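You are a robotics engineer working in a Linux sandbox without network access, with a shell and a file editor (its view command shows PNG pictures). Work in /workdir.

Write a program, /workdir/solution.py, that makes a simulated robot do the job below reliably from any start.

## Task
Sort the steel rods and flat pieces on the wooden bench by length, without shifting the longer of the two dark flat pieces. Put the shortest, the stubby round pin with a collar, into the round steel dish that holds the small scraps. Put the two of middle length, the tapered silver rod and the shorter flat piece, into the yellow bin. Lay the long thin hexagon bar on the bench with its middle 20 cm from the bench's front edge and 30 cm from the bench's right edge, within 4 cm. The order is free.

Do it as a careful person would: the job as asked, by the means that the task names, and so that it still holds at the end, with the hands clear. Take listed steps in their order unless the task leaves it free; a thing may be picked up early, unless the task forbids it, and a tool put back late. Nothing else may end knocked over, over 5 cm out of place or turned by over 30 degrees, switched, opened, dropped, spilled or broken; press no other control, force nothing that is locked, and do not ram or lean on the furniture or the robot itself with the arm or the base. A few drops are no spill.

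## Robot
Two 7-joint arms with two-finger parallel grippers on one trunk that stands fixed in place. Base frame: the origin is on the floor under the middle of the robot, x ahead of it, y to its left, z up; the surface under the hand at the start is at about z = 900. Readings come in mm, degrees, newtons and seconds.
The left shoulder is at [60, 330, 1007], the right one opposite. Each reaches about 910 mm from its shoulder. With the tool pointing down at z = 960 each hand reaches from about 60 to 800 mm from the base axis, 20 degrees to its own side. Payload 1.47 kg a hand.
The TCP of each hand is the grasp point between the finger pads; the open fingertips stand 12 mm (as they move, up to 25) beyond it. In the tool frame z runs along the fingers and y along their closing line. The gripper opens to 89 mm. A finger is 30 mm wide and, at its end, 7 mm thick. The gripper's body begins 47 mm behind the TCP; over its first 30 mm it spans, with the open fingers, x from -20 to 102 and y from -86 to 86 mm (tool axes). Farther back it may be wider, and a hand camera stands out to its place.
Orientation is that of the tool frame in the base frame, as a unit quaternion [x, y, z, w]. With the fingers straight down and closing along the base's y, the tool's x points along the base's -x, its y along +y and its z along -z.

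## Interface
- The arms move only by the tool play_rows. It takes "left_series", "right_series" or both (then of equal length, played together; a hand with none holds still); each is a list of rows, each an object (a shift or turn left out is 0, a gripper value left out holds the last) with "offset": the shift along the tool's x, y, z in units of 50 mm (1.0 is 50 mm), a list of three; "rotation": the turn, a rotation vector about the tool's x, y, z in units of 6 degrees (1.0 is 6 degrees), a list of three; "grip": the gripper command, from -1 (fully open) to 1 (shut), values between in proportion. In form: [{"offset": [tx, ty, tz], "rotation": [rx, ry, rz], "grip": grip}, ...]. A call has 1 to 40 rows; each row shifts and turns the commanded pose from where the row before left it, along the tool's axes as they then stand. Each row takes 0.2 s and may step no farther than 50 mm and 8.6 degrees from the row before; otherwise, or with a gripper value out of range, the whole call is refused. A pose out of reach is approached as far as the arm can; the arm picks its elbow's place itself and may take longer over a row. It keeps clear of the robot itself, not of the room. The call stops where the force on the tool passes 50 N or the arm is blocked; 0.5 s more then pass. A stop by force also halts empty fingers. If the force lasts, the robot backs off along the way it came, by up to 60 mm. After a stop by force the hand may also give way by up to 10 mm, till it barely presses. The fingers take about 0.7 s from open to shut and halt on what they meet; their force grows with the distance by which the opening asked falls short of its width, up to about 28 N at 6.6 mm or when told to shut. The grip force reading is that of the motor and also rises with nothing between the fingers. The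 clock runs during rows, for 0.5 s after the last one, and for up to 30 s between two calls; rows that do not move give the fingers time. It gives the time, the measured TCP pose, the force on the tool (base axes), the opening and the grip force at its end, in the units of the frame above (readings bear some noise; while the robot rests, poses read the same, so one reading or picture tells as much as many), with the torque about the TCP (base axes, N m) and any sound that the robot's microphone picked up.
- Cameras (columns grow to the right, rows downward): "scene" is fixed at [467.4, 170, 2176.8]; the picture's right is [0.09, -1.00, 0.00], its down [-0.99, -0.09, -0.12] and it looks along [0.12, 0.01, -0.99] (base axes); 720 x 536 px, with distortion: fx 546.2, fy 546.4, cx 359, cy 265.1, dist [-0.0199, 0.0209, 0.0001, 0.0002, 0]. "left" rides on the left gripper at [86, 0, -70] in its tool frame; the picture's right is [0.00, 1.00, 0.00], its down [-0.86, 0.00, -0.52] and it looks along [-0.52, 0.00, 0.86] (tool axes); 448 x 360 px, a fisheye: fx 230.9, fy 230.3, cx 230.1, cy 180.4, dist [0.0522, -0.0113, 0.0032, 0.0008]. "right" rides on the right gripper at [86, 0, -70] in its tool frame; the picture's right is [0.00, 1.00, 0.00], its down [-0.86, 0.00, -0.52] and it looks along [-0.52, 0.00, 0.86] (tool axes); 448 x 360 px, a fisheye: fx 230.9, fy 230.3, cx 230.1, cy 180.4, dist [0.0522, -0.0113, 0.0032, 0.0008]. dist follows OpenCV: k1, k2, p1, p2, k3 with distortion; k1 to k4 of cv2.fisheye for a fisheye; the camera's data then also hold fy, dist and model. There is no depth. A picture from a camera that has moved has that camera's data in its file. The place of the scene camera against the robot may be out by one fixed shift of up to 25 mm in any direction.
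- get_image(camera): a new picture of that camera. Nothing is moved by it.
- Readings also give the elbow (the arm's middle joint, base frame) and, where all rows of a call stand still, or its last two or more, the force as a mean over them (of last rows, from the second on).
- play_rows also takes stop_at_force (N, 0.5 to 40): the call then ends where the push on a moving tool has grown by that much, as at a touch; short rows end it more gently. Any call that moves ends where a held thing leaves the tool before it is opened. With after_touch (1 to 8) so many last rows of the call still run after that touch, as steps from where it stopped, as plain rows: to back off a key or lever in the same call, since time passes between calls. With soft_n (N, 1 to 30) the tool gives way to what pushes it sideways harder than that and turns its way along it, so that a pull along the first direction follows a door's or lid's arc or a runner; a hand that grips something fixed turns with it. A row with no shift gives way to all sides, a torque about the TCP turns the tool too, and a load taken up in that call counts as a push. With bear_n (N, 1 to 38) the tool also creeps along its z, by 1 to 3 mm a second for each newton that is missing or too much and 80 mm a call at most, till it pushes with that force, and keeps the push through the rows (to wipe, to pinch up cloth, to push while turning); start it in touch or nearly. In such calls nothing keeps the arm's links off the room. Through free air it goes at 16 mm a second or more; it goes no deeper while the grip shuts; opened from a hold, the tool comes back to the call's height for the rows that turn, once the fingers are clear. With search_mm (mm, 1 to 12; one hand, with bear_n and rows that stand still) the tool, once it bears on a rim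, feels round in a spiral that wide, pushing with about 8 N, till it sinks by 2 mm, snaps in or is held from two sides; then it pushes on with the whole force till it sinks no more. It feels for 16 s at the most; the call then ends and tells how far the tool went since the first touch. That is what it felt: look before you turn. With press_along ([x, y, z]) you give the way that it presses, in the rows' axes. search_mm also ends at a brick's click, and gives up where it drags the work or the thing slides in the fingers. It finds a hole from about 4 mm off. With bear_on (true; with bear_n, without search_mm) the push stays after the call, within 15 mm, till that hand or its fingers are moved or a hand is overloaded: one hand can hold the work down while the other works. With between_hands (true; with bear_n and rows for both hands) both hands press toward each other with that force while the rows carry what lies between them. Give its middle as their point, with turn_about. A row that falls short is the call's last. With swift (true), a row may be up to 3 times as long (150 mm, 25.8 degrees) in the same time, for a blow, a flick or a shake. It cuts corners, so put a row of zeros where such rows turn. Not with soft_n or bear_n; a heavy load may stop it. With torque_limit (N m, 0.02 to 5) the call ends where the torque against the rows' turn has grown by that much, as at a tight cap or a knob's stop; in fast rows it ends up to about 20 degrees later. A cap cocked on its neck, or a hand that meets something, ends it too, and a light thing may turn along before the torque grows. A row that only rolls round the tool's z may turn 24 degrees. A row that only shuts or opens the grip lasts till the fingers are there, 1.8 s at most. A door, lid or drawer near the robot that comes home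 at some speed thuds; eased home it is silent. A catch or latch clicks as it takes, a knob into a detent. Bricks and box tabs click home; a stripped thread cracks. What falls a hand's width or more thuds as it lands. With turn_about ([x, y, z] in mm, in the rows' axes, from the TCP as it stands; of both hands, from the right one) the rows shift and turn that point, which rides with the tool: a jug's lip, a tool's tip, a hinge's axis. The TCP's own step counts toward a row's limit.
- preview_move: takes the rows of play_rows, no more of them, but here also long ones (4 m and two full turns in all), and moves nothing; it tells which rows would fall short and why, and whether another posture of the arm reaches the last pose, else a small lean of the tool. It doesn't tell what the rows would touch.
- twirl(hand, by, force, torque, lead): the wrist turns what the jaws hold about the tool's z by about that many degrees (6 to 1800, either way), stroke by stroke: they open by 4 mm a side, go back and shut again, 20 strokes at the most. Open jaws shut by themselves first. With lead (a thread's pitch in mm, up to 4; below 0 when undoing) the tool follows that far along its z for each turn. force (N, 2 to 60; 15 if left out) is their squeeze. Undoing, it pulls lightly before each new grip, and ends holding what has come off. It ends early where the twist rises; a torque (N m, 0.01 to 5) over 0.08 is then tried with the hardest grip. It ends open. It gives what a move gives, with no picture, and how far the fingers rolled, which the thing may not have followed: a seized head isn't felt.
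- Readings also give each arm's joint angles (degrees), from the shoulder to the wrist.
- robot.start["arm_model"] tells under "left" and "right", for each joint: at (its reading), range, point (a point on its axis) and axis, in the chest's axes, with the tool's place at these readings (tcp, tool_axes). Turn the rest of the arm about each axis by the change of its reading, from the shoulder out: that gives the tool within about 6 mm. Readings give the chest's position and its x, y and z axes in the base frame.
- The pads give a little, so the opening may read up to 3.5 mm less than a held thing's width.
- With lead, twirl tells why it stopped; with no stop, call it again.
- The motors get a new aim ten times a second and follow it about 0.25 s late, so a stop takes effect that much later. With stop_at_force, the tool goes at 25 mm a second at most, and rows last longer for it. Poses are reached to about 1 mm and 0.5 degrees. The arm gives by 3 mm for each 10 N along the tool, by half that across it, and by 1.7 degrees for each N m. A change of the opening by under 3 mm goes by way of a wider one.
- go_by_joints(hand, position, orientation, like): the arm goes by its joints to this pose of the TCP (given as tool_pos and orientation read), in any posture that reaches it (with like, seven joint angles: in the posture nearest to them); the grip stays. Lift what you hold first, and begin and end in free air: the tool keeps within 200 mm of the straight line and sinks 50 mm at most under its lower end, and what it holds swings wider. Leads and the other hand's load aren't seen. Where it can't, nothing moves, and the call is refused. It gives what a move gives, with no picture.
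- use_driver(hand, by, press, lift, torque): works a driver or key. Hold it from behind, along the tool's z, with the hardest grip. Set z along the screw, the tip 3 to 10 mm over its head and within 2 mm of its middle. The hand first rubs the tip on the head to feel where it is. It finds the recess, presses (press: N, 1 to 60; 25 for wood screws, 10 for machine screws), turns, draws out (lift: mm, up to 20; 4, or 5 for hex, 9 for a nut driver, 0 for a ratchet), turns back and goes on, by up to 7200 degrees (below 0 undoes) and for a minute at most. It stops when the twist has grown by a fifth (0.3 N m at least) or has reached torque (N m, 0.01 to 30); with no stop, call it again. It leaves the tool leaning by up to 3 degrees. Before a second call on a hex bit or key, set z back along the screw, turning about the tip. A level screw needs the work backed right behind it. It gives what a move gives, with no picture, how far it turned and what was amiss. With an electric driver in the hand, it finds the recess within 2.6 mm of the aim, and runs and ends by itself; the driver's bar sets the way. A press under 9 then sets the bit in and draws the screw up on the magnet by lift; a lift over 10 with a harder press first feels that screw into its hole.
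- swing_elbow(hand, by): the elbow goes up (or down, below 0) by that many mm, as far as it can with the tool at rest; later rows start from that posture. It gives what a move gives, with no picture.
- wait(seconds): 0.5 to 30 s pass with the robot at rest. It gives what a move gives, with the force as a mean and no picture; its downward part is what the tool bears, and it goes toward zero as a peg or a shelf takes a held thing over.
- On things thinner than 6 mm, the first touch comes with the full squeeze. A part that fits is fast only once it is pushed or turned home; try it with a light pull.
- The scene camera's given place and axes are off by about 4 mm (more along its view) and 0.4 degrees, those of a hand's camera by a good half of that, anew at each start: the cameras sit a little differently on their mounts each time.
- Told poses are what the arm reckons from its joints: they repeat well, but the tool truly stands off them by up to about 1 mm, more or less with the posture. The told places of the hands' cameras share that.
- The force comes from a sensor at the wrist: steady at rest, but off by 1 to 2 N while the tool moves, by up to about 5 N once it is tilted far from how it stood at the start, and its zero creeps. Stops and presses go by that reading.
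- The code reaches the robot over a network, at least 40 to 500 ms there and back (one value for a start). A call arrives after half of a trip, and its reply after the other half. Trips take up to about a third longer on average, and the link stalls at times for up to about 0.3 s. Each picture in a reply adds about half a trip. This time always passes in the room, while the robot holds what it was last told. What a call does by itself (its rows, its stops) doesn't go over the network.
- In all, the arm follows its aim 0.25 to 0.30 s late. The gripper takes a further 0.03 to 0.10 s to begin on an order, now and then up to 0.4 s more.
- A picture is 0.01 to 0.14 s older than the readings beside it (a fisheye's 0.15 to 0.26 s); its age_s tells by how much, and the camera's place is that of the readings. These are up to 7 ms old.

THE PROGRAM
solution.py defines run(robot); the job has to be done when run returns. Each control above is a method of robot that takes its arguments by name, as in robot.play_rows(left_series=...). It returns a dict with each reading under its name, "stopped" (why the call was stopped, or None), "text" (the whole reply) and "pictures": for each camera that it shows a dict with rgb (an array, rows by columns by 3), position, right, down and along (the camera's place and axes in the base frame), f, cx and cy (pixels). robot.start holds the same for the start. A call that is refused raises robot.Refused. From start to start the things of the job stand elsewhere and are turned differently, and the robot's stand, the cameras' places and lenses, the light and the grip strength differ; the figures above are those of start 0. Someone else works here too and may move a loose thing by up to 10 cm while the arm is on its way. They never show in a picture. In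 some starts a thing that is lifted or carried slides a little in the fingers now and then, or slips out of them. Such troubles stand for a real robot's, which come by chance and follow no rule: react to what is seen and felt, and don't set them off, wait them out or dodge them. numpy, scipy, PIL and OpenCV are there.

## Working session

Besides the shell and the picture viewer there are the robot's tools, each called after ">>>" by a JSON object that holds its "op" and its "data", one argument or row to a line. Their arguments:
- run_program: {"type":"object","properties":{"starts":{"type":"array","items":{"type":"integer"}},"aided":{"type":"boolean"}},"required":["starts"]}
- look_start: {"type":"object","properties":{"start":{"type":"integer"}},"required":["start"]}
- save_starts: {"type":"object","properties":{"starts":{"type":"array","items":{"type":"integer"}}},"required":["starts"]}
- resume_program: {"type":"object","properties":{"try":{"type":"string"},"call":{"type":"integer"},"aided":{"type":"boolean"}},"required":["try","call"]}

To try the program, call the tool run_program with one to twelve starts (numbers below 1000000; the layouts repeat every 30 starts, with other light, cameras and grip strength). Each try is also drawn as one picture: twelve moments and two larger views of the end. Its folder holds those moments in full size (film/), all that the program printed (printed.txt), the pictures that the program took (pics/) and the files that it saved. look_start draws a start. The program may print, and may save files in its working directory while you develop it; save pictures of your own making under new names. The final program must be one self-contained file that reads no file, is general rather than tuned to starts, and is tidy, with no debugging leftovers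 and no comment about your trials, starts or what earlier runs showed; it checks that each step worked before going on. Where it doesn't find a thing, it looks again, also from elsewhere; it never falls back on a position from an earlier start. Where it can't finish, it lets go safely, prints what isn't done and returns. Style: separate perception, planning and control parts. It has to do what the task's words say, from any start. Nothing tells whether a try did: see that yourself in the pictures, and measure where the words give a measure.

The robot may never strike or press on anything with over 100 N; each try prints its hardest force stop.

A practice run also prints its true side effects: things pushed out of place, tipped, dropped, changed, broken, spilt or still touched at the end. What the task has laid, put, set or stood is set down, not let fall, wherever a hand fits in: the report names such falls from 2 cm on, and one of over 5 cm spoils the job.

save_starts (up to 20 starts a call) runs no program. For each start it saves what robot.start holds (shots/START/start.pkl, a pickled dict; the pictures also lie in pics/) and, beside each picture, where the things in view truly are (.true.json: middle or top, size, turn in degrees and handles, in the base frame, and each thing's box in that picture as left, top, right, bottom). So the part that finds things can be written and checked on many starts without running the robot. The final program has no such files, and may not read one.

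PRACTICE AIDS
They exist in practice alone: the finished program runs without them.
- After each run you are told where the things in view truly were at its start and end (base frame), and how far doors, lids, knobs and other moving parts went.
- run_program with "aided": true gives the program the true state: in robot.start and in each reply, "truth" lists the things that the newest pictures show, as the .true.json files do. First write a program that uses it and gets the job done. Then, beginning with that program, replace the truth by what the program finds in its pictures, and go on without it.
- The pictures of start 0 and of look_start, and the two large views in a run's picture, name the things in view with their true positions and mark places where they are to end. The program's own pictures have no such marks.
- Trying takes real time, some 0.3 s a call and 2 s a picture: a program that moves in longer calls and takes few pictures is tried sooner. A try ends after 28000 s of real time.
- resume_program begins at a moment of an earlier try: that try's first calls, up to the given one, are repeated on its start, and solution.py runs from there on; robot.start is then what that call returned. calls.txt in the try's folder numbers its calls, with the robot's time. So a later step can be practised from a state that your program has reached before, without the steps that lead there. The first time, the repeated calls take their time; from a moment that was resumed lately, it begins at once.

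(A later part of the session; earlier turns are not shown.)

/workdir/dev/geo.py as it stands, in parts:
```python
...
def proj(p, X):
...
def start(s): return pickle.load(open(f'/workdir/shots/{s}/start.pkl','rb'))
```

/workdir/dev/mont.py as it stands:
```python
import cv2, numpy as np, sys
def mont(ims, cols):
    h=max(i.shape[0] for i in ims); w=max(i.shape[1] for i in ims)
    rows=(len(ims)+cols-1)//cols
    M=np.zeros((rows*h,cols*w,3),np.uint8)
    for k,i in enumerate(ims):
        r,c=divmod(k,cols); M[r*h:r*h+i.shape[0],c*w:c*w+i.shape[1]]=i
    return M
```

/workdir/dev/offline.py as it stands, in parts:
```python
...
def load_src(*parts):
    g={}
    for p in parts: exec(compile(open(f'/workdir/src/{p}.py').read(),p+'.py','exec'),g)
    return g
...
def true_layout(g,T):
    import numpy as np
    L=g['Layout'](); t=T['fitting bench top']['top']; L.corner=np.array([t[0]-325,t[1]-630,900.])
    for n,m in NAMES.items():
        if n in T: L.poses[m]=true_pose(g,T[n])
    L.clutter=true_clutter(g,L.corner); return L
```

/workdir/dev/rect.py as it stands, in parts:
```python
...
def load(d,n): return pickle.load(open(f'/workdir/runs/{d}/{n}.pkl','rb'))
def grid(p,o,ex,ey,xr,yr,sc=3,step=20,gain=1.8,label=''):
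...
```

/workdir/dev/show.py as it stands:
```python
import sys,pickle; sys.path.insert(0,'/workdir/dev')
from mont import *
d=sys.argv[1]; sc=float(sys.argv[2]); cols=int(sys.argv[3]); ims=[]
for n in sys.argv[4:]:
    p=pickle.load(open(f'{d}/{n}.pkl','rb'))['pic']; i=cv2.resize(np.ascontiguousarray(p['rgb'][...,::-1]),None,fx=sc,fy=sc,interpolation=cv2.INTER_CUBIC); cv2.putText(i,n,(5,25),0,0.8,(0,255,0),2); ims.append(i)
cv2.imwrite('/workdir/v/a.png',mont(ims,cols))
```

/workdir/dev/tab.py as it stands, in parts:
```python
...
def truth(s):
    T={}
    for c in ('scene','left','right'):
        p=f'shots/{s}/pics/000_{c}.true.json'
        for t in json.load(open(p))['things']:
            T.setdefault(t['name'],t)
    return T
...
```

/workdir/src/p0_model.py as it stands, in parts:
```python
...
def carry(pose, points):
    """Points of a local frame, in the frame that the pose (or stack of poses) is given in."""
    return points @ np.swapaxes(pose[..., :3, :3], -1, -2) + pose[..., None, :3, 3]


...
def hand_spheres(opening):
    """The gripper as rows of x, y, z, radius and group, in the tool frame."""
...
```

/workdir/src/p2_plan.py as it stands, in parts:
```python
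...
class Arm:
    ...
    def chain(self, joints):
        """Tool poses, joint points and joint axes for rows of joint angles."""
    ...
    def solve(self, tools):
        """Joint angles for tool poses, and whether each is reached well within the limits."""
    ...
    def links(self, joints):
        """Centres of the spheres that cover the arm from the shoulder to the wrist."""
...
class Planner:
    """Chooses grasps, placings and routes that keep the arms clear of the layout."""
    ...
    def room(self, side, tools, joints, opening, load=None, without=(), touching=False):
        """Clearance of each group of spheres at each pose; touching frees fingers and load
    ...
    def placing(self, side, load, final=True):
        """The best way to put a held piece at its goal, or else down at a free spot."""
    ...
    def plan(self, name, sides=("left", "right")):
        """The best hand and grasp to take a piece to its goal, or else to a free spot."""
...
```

View /workdir/start0/pics/000_scene.png

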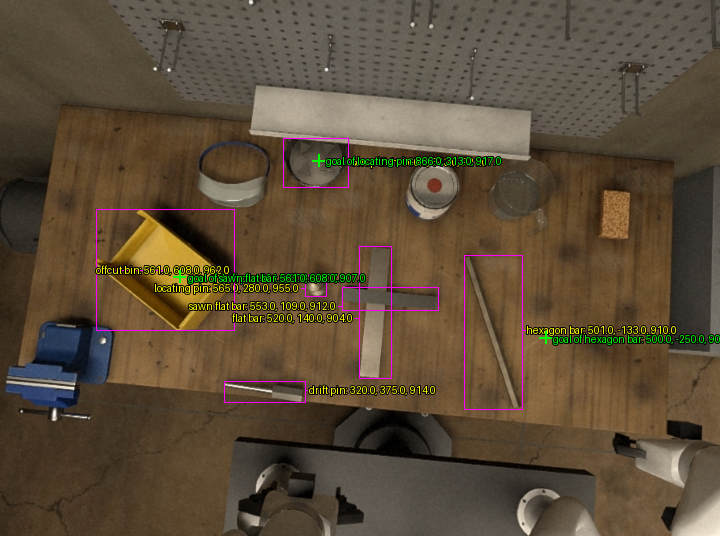

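```bash
cd /workdir && ls runs/004_start2 runs/005_start2 runs/003_start12 && cat shots/0/pics/000_scene.true.json | head -c 3500
```

```text
runs/003_start12:
bin0.pkl
bin1.pkl
bin2.pkl
bin3.pkl
bin4.pkl
bin5.pkl
calls.txt
dish0.pkl
dish1.pkl
drift0.pkl
film
film.png
g_-0.5.pkl
g_-1.pkl
g_0.3.pkl
g_0.6.pkl
g_0.pkl
g_1.pkl
g_side.pkl
own_-0.5.pkl
own_-1.pkl
own_0.3.pkl
own_0.6.pkl
own_0.pkl
own_1.pkl
pics
pin0.pkl
printed.txt
scene.pkl
solution.py

runs/004_start2:
calls.txt
f_-0.3.pkl
f_-1.pkl
f_0.1.pkl
f_0.3.pkl
f_1.pkl
far0.pkl
far0l.pkl
far0s.pkl
far1.pkl
far2.pkl
far2l.pkl
far2s.pkl
far3.pkl
film
film.png
pics
printed.txt
solution.py
y_0.pkl
y_135.pkl
y_90.pkl
y_90h.pkl

runs/005_start2:
b0.pkl
b1.pkl
b2.pkl
b3.pkl
b4.pkl
b5.pkl
b_-10_0.pkl
b_0_-10.pkl
b_0_0.pkl
b_0_10.pkl
b_10_0.pkl
calls.txt
film
film.png
pics
printed.txt
s0.pkl
s1.pkl
s2.pkl
s3.pkl
s4.pkl
solution.py
{"time_s": 0.0, "things": [{"name": "locating pin", "centre": [565.0, 280.0, 955.0], "size": [44.0, 44.0, 110.0], "yaw": 102.0, "tilt": 0, "foot_top_z": [900.0, 1010.0], "box": [305, 275, 326, 296]}, {"name": "scrap dish", "centre": [866.0, 313.0, 921.0], "size": [150.0, 146.0, 42.0], "yaw": -173.0, "tilt": 0, "foot_top_z": [900.0, 942.0], "box": [283, 138, 348, 187]}, {"name": "drift pin", "centre": [320.0, 375.0, 914.0], "size": [180.0, 32.0, 28.0], "yaw": 87.0, "tilt": 0, "foot_top_z": [900.0, 928.0], "box": [224, 381, 305, 402]}, {"name": "offcut bin", "centre": [561.0, 608.0, 962.0], "size": [150.0, 235.0, 125.0], "yaw": 148.0, "tilt": 0, "foot_top_z": [900.0, 1025.0], "handles": [[623.0, 705.0, 965.0]], "box": [96, 209, 234, 330]}, {"name": "sawn flat bar", "centre": [553.0, 109.0, 912.0], "size": [220.0, 30.0, 10.0], "yaw": -90.0, "tilt": 4, "foot_top_z": [900.0, 925.0], "box": [342, 287, 438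, 310]}, {"name": "hexagon bar", "centre": [501.0, -133.0, 910.0], "size": [360.0, 22.0, 19.0], "yaw": -158.0, "tilt": 0, "foot_top_z": [900.0, 919.0], "box": [464, 255, 522, 409]}, {"name": "fitting bench top", "top": [625.0, 80.0, 900.0], "size": [1248.0, 638.0], "yaw": -90.0}, {"name": "flat bar", "centre": [520.0, 140.0, 904.0], "size": [300.0, 45.0, 8.0], "yaw": -180.0, "tilt": 0, "foot_top_z": [900.0, 908.0], "box": [359, 246, 391, 378]}]}
```

```bash
cd /workdir && cat runs/005_start2/printed.txt | cut -c1-220 | head -60; cat > dev/pintest.py <<'E'
import sys; sys.path.insert(0,'/workdir/dev')
from offline import *; import numpy as np
np.set_printoptions(suppress=True,precision=0,linewidth=170)
g=load_src('p0_model','p2_plan'); globals().update(g)
for s in map(int,sys.argv[1:]) if len(sys.argv)>1 else range(30):
    d=start(s); arms={h:Arm(d,h) for h in ('left','right')}; L=true_layout(g,truth(s)); P=Planner(arms,L)
    print(s,'corner',L.corner[:2],'pin',L.poses[PIN][:2,3],'dish',L.poses[DISH][:2,3],(L.poses[DISH][:3,3]-L.corner)[:2],'bin',L.poses[BIN][:2,3],end=' ')
    p=P.plan(PIN)
    T=p.grasp.tool; print(p.side,p.final,'tilt',round(np.degrees(np.arccos(-T[2,2]))),p.grasp.load.width,round(p.grasp.cost,2),end=' ')
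    if p.final:
        pl=P.placing(p.side,p.grasp.load); j,ok=arms[p.side].solve(pl.path)
        print(round(pl.cost,2),P.room(p.side,pl.path,j,25,p.grasp.load,touching=True).min(axis=0),j[0])
    else: print()
E
python dev/pintest.py
```

```text
move right [ 330. -400. 1250.] err [0.3 1.4 0.3] 0.0 t 2.8 stop None F [0.0, 0.0, 0.3] w 88.9 q [60.1, -40.4, -33.5, 91.4, -24.8, 121.4, -160.3] []
refused it found no way there; nothing moved
grip -0.23873873873873874 54.7 0.1 5.0
    s0 tq [0.03, -0.01, 0.0] ('sawn flat bar', [653.0, 9.0, 912.0], -90.0, 4)
move left [ 653.   -3. 1000.] err [-1.6 -0.5  0.3] 0.4 t 9.8 stop None F [-0.7, -0.5, 0.2] w 54.7 q [34.9, 55.6, -20.2, 29.0, 16.8, 96.6, -64.9] []
    s1 tq [0.06, -0.08, -0.02] ('sawn flat bar', [653.0, 9.0, 912.0], -90.0, 4)
move left [653.  -3. 929.] err [ 1.5  1.6 -0.6] 0.2 t 13.0 stop None F [0.1, -0.3, 0.8] w 54.7 q [39.0, 49.9, -20.5, 51.7, 15.9, 80.7, -67.2] []
    s2 tq [0.05, 0.0, 0.0] ('sawn flat bar', [653.0, 9.0, 912.0], -90.0, 4)
grip 1 29.9 27.7 15.6
    s3 tq [0.0, 0.03, 0.01] ('sawn flat bar', [654.0, 10.0, 912.0], -90.0, 4) ('flat bar', [620.0, 40.0, 904.0], 180.0, 0)
move left [653.  -3. 960.] err [0.8 0.6 0.1] 0.2 t 18.9 stop None F [0.2, -0.3, -5.2] w 29.9 q [37.8, 50.5, -20.0, 45.3, 15.4, 86.1, -66.3] []
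    s4 tq [-0.02, 0.02, -0.01] ('sawn flat bar', [654.0, 10.0, 944.0], -90.0, 3) ('flat bar', [620.0, 40.0, 904.0], 180.0, 0)
t: 21.5
left_tool_pos: [653.8, -2.2, 959.9]
left_orientation: [0.708, -0.706, 0.001, 0.001]
left_ft_force: [0.0, 0.0, -5.0]
left_mean force: [-0.05, -0.06, -5.06]
left_torque: [-0.06, 0.0, 0.0]
left_w
move left [ 653.   -3. 1080.] err [ -0.3   1.1 -79.6] 0.2 t 23.0 stop None F [0.0, -0.1, -5.1] w 29.9 q [32.5, 59.7, -17.4, 20.7, 15.3, 100.2, -63.6] []
move left [ 500.  100. 1080.] err [-0.6  0.  -0.7] 0.4 t 25.7 stop None F [-0.1, 0.3, -4.9] w 29.9 q [44.5, 3.7, -17.7, 94.3, 1.4, 82.2, -61.2] []
move left [ 569.  350. 1080.] err [1.9 0.2 0.4] 0.3 t 28.5 stop None F [-0.1, -0.7, -5.3] w 29.9 q [25.0, 7.7, -29.8, 90.1, 3.8, 83.3, -93.2] []
    b0 tq [0.03, -0.02, 0.01] ('sawn flat bar', [571.0, 362.0, 1065.0], -88.0, 3) ('offcut bin', [569.0, 362.0, 962.0], 2.0, 0)
move left [ 569.  350. 1010.] err [ 0.2  0.4 -0.2] 0.2 t 33.5 stop None F [-0.1, -0.1, -5.1] w 29.9 q [24.8, 7.3, -28.8, 102.1, 3.6, 71.7, -93.1] []
    b1 tq [-0.03, -0.01, -0.01] ('sawn flat bar', [569.0, 362.0, 995.0], -88.0, 3) ('offcut bin', [569.0, 362.0, 962.0], 2.0, 0)
move left [569. 350. 932.] err [ 0.3 -0.9  0.9] 0.5 t 38.9 stop None F [-0.2, 0.0, -5.0] w 29.9 q [29.4, 10.9, -33.5, 111.5, 6.7, 59.2, -94.6] []
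    b2 tq [-0.05, -0.03, 0.0] ('sawn flat bar', [569.0, 361.0, 917.0], -88.0, 4) ('offcut bin', [569.0, 362.0, 962.0], 2.0, 0)
move left [570. 340. 932.] err [ 0.2  0.5 -0.5] 0.5 t 41.7 stop None F [0.0, 0.6, -5.0] w 29.9 q [29.5, 11.4, -32.8, 111.0, 7.6, 59.9, -94.8] []
    b_10_0 tq [-0.03, -0.03, 0.01] ('sawn flat bar', [570.0, 352.0, 916.0], -88.0, 3) ('offcut bin', [569.0, 354.0, 962.0], 2.0, 0)
move left [569. 360. 932.] err [-0.5  1.1  0.4] 0.4 t 44.9 stop None F [0.0, -0.2, -4.9] w 29.9 q [28.1, 10.8, -33.5, 111.7, 7.0, 59.1, -96.6] []
    b_-10_0 tq [-0.03, 0.0, 0.0] ('sawn flat bar', [568.0, 372.0, 916.0], -88.0, 3) ('offcut bin', [568.0, 371.0, 962.0], 2.0, 0)
move left [569. 350. 932.] err [ 0.3 -1.2 -0.2] 0.3 t 47.7 stop None F [-0.2, 0.7, -4.7] w 29.9 q [28.6, 11.3, -32.8, 111.0, 7.2, 59.8, -95.4] []
    b_0_0 tq [-0.07, -0.01, -0.01] ('sawn flat bar', [569.0, 361.0, 916.0], -88.0, 3) ('offcut bin', [569.0, 363.0, 962.0], 2.0, 0)
move left [559. 350. 932.] err [-0.2  0.   0. ] 0.3 t 50.6 stop None F [0.6, -0.2, -5.2] w 29.9 q [29.2, 9.0, -33.0, 113.5, 5.4, 59.1, -94.3] []
    b_0_10 tq [-0.03, 0.01, 0.0] ('sawn flat bar', [559.0, 362.0, 916.0], -88.0, 4) ('offcut bin', [564.0, 362.0, 962.0], 1.0, 0)
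move left [579. 350. 932.] err [-0.   0.1 -0.1] 0.2 t 54.0 stop None F [-0.3, 0.2, -5.0] w 29.9 q [27.8, 13.1, -32.4, 108.9, 7.9, 60.2, -95.9] []
    b_0_-10 tq [-0.09, -0.04, -0.01] ('sawn flat bar', [579.0, 363.0, 916.0], -88.0, 3) ('offcut bin', [574.0, 361.0, 962.0], 2.0, 0)
move left [569. 350. 932.] err [ 0.7 -0.5 -0.3] 0.5 t 56.8 stop None F [-0.1, -0.1, -5.0] w 29.9 q [28.0, 11.2, -32.4, 111.2, 7.4, 59.6, -95.6] []
    b_0_0 tq [-0.05, -0.01, 0.01] ('sawn flat bar', [570.0, 362.0, 916.0], -88.0, 3) ('offcut bin', [574.0, 361.0, 962.0], 2.0, 0)
move left [570. 350. 907.] err [-0.2  0.2 23.8] 0.2 t 59.6 stop stopped in row 3 (left hand): the force on the tool changed by as much as was asked; the commanded pose now lies on the row's line, as far along as the tool
    b3 tq [-0.11, 0.01, -0.01] ('sawn flat bar', [570.0, 362.0, 915.0], -88.0, 3) ('offcut bin', [574.0, 361.0, 962.0], 2.0, 0)
grip 0.16666666666666663 37.4 0.1 62.1
    b4 tq [0.0, -0.03, 0.0] ('sawn flat bar', [567.0, 362.0, 909.0], -88.0, 0) ('offcut bin', [571.0, 361.0, 962.0], 2.0, 0)
move left [ 570.  350. 1100.] err [-0.7  0.  -0.1] 0.1 t 66.1 stop None F [0.2, -0.1, -0.1] w 37.4 q [26.2, 7.7, -31.4, 87.0, 4.2, 86.3, -93.2] []
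    b5 tq [0.01, 0.01, -0.01] ('sawn flat bar', [567.0, 362.0, 909.0], -88.0, 0) ('offcut bin', [571.0, 361.0, 962.0], 2.0, 0)
0 corner [ 300. -550.] pin [565. 280.] dish [866. 313.] [566. 863.] bin [561. 608.] left True tilt 45 25.0 0.89 3.95 [39. 42.  0. 38. 40.] [ 1. 39.  0. 74. -0. 22.  0.]
1 corner [ 250. -550.] pin [384. 316.] dish [731. 265.] [481. 815.] bin [402. 509.] left True tilt 40 25.0 2.52 0.41 [37. 43. 14. 38. 40.] [  6.  13.   0. 110.   0.  17.  -0.]
2 corner [ 400. -650.] pin [727. 138.] dish [910. 146.] [510. 796.] bin [569. 362.] left True tilt 60 25.0 2.29 4.37 [39. 34. 17. 14. 40.] [ 13.  56.   0.  54.  31.  12. -34.]
3 corner [ 150. -600.] pin [549.  25.] dish [684. 210.] [534. 810.] bin [343. 510.] right True tilt 50 25.0 0.72 3.61 [40. 40.  1. 38. 40.] [41. 44.  0. 70. -0. 16.  0.]
4 corner [ 350. -650.] pin [565. 284.] dish [830. 121.] [480. 771.] bin [561. 430.] left True tilt 40 25.0 1.71 0.3 [37. 43. 15. 38. 40.] [15. 38.  0. 72.  0. 29. -0.]
5 corner [ 250. -600.] pin [574. 293.] dish [784. 180.] [534. 780.] bin [448. 494.] right True tilt 65 25.0 2.36 2.44 [38. 29.  8. 38. 40.] [35. 61.  0. 50.  0.  4.  0.]
6 corner [ 200. -550.] pin [451. 334.] dish [773. 232.] [573. 782.] bin [408. 541.] left True tilt 40 25.0 1.92 3.52 [37. 34.  1. 38. 40.] [ 8. 22.  0. 98.  0. 20. -0.]
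7 corner [ 300. -600.] pin [686. 397.] dish [845. 222.] [545. 822.] bin [552. 433.] left False tilt 20 36.0 1.0 
8 corner [ 200. -700.] pin [542. 262.] dish [729. 136.] [529. 836.] bin [392. 482.] right True tilt 55 25.0 0.48 3.68 [39. 39.  1. 38. 40.] [35. 41.  0. 78.  0.  6. -0.]
9 corner [ 350. -600.] pin [760. 270.] dish [909. 163.] [559. 763.] bin [525. 480.] left True tilt 55 25.0 2.36 4.25 [39. 39.  1. 38. 40.] [11. 55.  0. 54. -0. 16.  0.]
10 corner [ 300. -750.] pin [696.  79.] dish [836. 103.] [536. 853.] bin [532. 271.] left True tilt 40 25.0 1.46 3.63 [37. 43.  1. 38. 40.] [ 15.  42.   0.  67.  11.  33. -16.]
11 corner [ 350. -600.] pin [711. 348.] dish [899. 243.] [549. 843.] bin [595. 581.] left True tilt 50 25.0 0.72 3.64 [40. 40.  1. 38. 40.] [ 6. 48.  0. 62. -0. 20.  0.]
12 corner [ 200. -650.] pin [550. 170.] dish [710. 160.] [510. 810.] bin [469. 299.] right True tilt 55 25.0 0.48 1.74 [39. 39.  7. 38. 40.] [37. 41.  0. 78.  0.  6. -0.]
13 corner [ 200. -550.] pin [645. 134.] dish [771. 278.] [571. 828.] bin [381. 552.] left True tilt 50 25.0 0.72 3.61 [40. 40.  1. 38. 40.] [  4.  21.   0. 107.  -0.   2.   0.]
14 corner [ 200. -600.] pin [518. 181.] dish [755. 184.] [555. 784.] bin [465. 437.] left True tilt 45 25.0 0.89 3.95 [39. 42.  0. 38. 40.] [ 12.  20.   0. 104.   0.  11.  -0.]
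15 corner [ 200. -700.] pin [590. 139.] dish [742.  66.] [542. 766.] bin [386. 465.] right True tilt 55 25.0 0.48 3.68 [39. 34.  1. 38. 40.] [30. 36.  0. 87. -0.  2.  0.]
16 corner [ 300. -600.] pin [710.  57.] dish [865. 189.] [565. 789.] bin [438. 426.] left True tilt 55 25.0 0.48 3.68 [39. 39.  1. 38. 40.] [10. 42.  0. 77. -0.  6.  0.]
17 corner [ 250. -600.] pin [607. 248.] dish [750. 230.] [500. 830.] bin [457. 405.] left True tilt 45 25.0 2.33 2.24 [39. 42.  5. 38. 40.] [  8.  17.   0. 108.  -0.  10.   0.]
18 corner [ 350. -600.] pin [779.  98.] dish [789. 246.] [439. 846.] bin [464. 448.] left True tilt 45 36.0 1.0 0.0 [62. 66. 50. 38. 40.] [ 7. 22.  0. 94.  0. 19. -0.]
19 corner [ 250. -700.] pin [504. 203.] dish [789. 118.] [539. 818.] bin [488. 378.] right True tilt 50 25.0 0.72 4.17 [40. 40.  1. 38. 40.] [32. 53.  0. 55.  0. 23. -0.]
20 corner [ 200. -600.] pin [563. 244.] dish [735. 140.] [535. 740.] bin [381. 515.] left True tilt 45 25.0 0.89 3.95 [39. 42.  0. 38. 40.] [ 16.  18.   0. 107.  -0.  10.  -0.]
21 corner [ 250. -650.] pin [658. 170.] dish [797. 130.] [547. 780.] bin [485. 364.] right True tilt 65 25.0 2.63 2.17 [38. 29.  5. 38. 40.] [32. 55.  0. 60.  0. -1. -0.]
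22 corner [ 300. -600.] pin [527. 323.] dish [853. 174.] [553. 774.] bin [555. 518.] left True tilt 40 25.0 1.49 3.52 [37. 40.  1. 38. 40.] [11. 41.  0. 68. -0. 31.  0.]
23 corner [ 400. -650.] pin [769. 152.] dish [933. 196.] [533. 846.] bin [581. 432.] left False tilt 50 25.0 0.72 
24 corner [ 200. -600.] pin [589. 273.] dish [756. 153.] [556. 753.] bin [432. 596.] left True tilt 45 25.0 0.89 3.95 [39. 42.  0. 38. 40.] [ 14.  21.   0. 102.  -0.  11.   0.]
25 corner [ 300. -600.] pin [696.  18.] dish [848. 188.] [548. 788.] bin [555. 474.] left True tilt 55 25.0 0.48 3.68 [39. 39.  1. 38. 40.] [10. 38.  0. 83. -0.  4.  0.]
26 corner [ 300. -600.] pin [809. 326.] dish [775. 146.] [475. 746.] bin [385. 493.] left True tilt 40 25.0 2.03 0.02 [37. 43. 19. 38. 40.] [14. 25.  0. 93. -0. 22.  0.]
27 corner [ 350. -750.] pin [647. 102.] dish [901.  57.] [551. 807.] bin [613. 289.] left False tilt 20 36.0 1.0 
28 corner [ 250. -650.] pin [490. 220.] dish [802. 192.] [552. 842.] bin [554. 393.] left True tilt 40 25.0 1.6 3.56 [37. 41.  1. 38. 40.] [11. 29.  0. 88.  0. 24. -0.]
29 corner [ 250. -550.] pin [664. 325.] dish [790. 224.] [540. 774.] bin [507. 518.] left True tilt 50 25.0 1.06 3.61 [40. 40.  1. 38. 40.] [  8.  25.   0. 100.   0.   5.  -0.]
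```

```bash
cd /workdir && python dev/show.py runs/004_start2 1.3 3 far0 far1 far2 far3 far0l far2l && python - <<'E'
import pickle,numpy as np
for n in 'far0 far1 far2 far3 far0l far2l'.split():
    d=pickle.load(open(f'/workdir/runs/004_start2/{n}.pkl','rb')); p=d['pic']; print(n,p['position'],p['along'])
E
```

```text
far0 [ 400.1 -170.6 1261. ] [ 0.0012  1.     -0.0037]
far1 [ 498.9 -200.  1150.9] [-2.0e-04  1.0e+00  1.1e-03]
far2 [ 499.1 -200.  1150.9] [-2.0e-04  1.0e+00  1.2e-03]
far3 [ 649.2  -99.6 1100.9] [-1.0e-04  1.0e+00  2.3e-03]
far0l [ 759.3  200.5 1260.5] [ 0.321  -0.0546 -0.9455]
far2l [ 840.3  202.4 1189.9] [ 0.3989 -0.0704 -0.9143]
```

View /workdir/v/a.png

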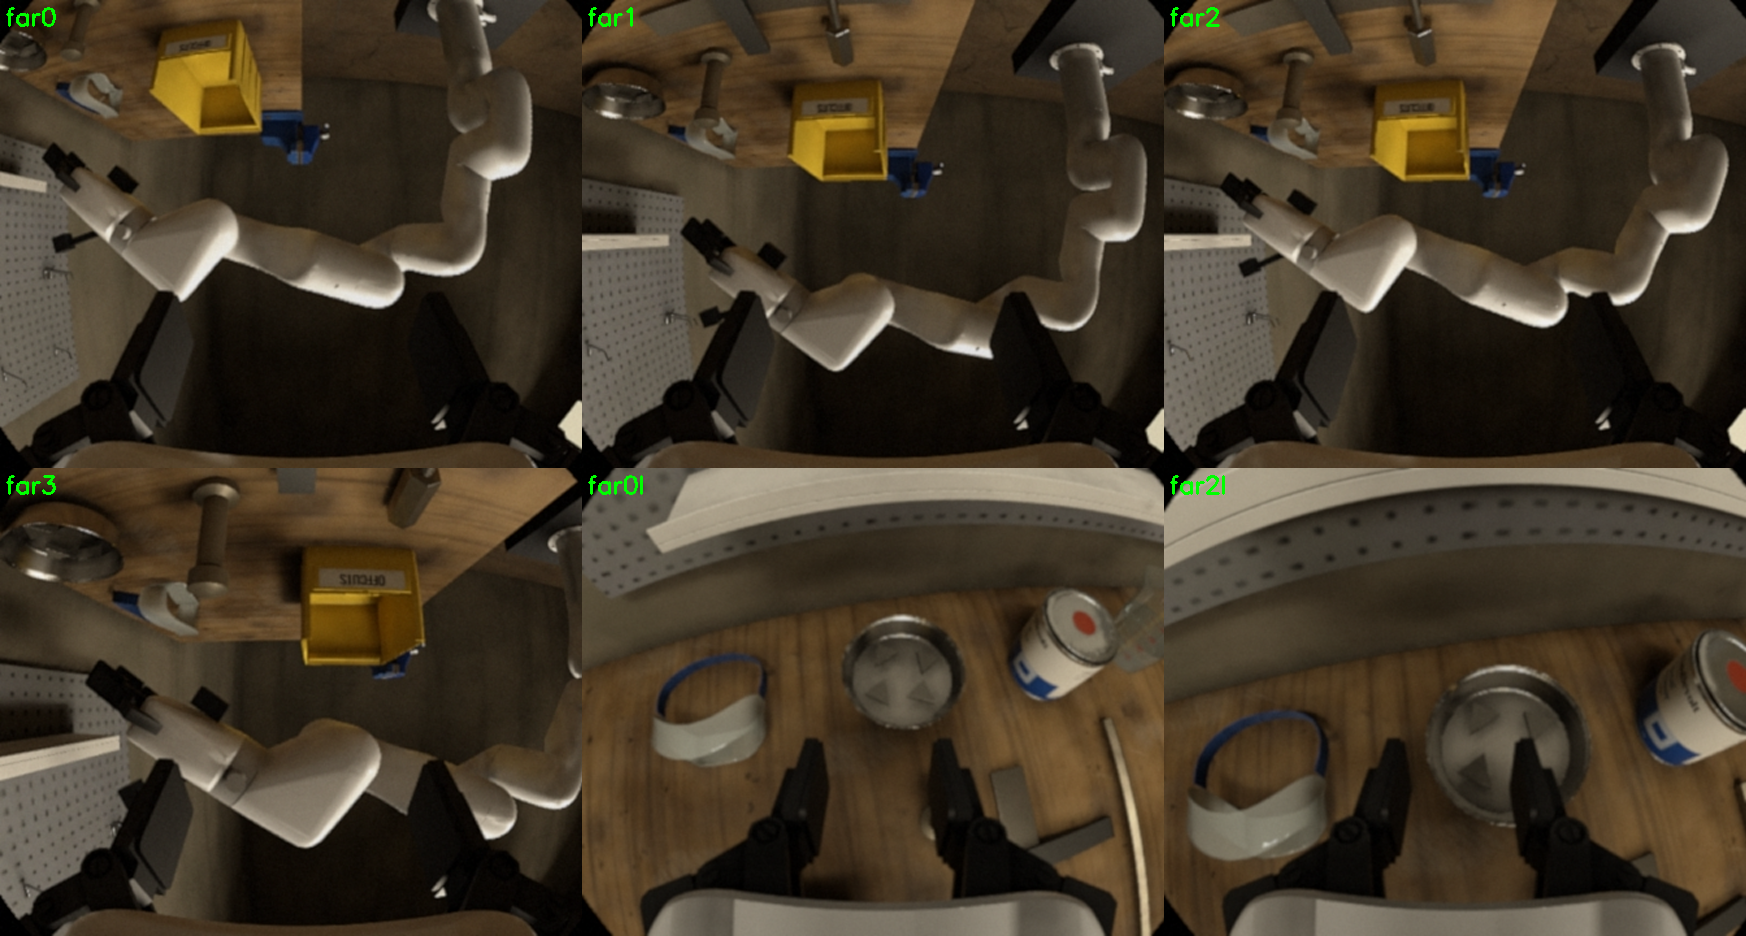

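```bash
cd /workdir && cat > dev/ov_arm.py <<'E'
import sys; sys.path.insert(0,'/workdir/dev')
from offline import *; from rect import *; import numpy as np
g=load_src('p0_model','p2_plan'); globals().update(g)
d=start(2); arm=Arm(d,'left'); ims=[]; corner=np.array([400,-650,900.])
for n in ('far0','far2','far3','far2l'):
    r=load('004_start2',n); p=r['pic']; st=r['state']; sc=2.1
    im=cv2.resize(np.ascontiguousarray(p['rgb'][...,::-1]),None,fx=sc,fy=sc,interpolation=cv2.INTER_CUBIC); im=(255*(im/255.)**.6).astype(np.uint8)
    j=np.array([st['left_joint angles']]); T=arm.chain(j)[0]; S=hand_spheres(st['left_width'])
    C=np.vstack([carry(T[0],S[:,:3]),arm.links(j)[0]]); R=np.r_[S[:,3],arm.LINK_RADII]
    P=lambda q:tuple(((proj(p,q)+.5)*sc-.5).round().astype(int).tolist())
    if n!='far2l':
      for c,rr in zip(C,R):
        dist=np.linalg.norm(c-p['position']); cv2.circle(im,P(c),int(sc*p['f']*rr/dist),(0,255,0),1)
    for x,z in ((515,262),(515,295)):
        pts=[P(corner+(x,y,z)) for y in np.linspace(420,970,30)]+[P(corner+(650,970,z))]
        cv2.polylines(im,[np.array(pts)],False,(0,0,255),1)
    ims.append(im)
cv2.imwrite('v/a.png',mont(ims,2))
E
python dev/ov_arm.py
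```

```text
(no output)
```

View /workdir/v/a.png

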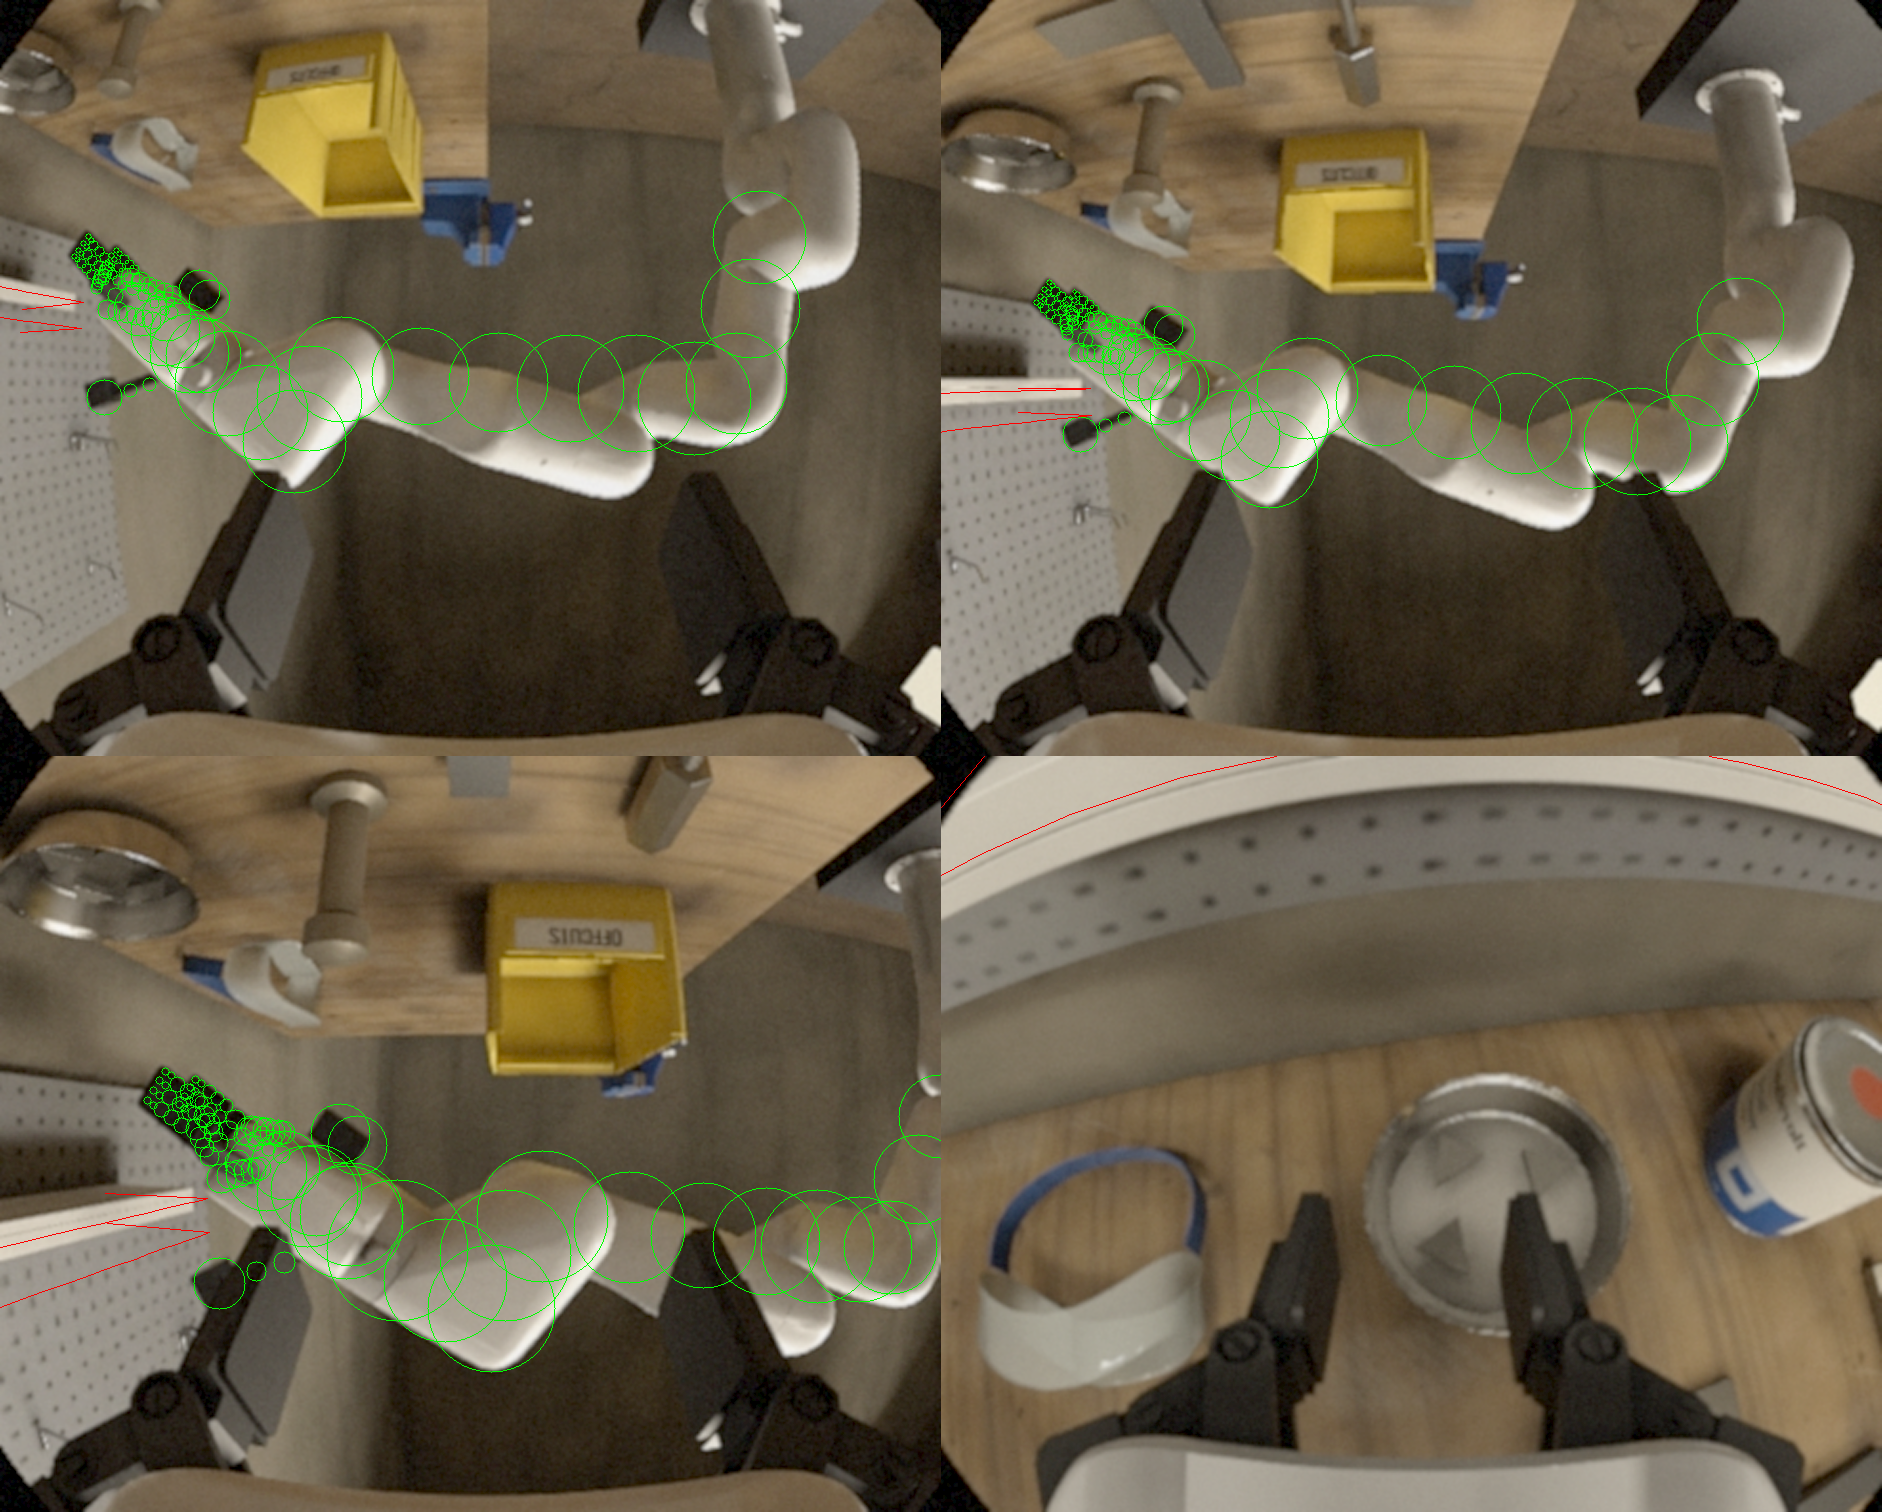

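```bash
cd /workdir && cat > dev/shelf.py <<'E'
import sys; sys.path.insert(0,'/workdir/dev')
from rect import *
corner=np.array([400,-650,900.]); ims=[]
for n in ('far0','far1','far3','far0l'):
    p=load('004_start2',n)['pic']
    if n!='far0l': ims.append(grid(p,corner+(0,958,0),[1,0,0],[0,0,1],(480,680),(200,330),sc=4,step=10,gain=1.2,label=n))
    else: ims.append(grid(p,corner+(520,0,0),[0,1,0],[0,0,1],(800,1000),(200,330),sc=4,step=10,gain=1.2,label=n))
p=load('004_start2','far2l')['pic']; ims.append(grid(p,corner+(520,0,0),[0,1,0],[0,0,1],(800,1000),(200,330),sc=4,step=10,gain=1.2,label='far2l'))
cv2.imwrite('v/a.png',mont(ims,2))
E
python dev/shelf.py
```

```text
(no output)
```

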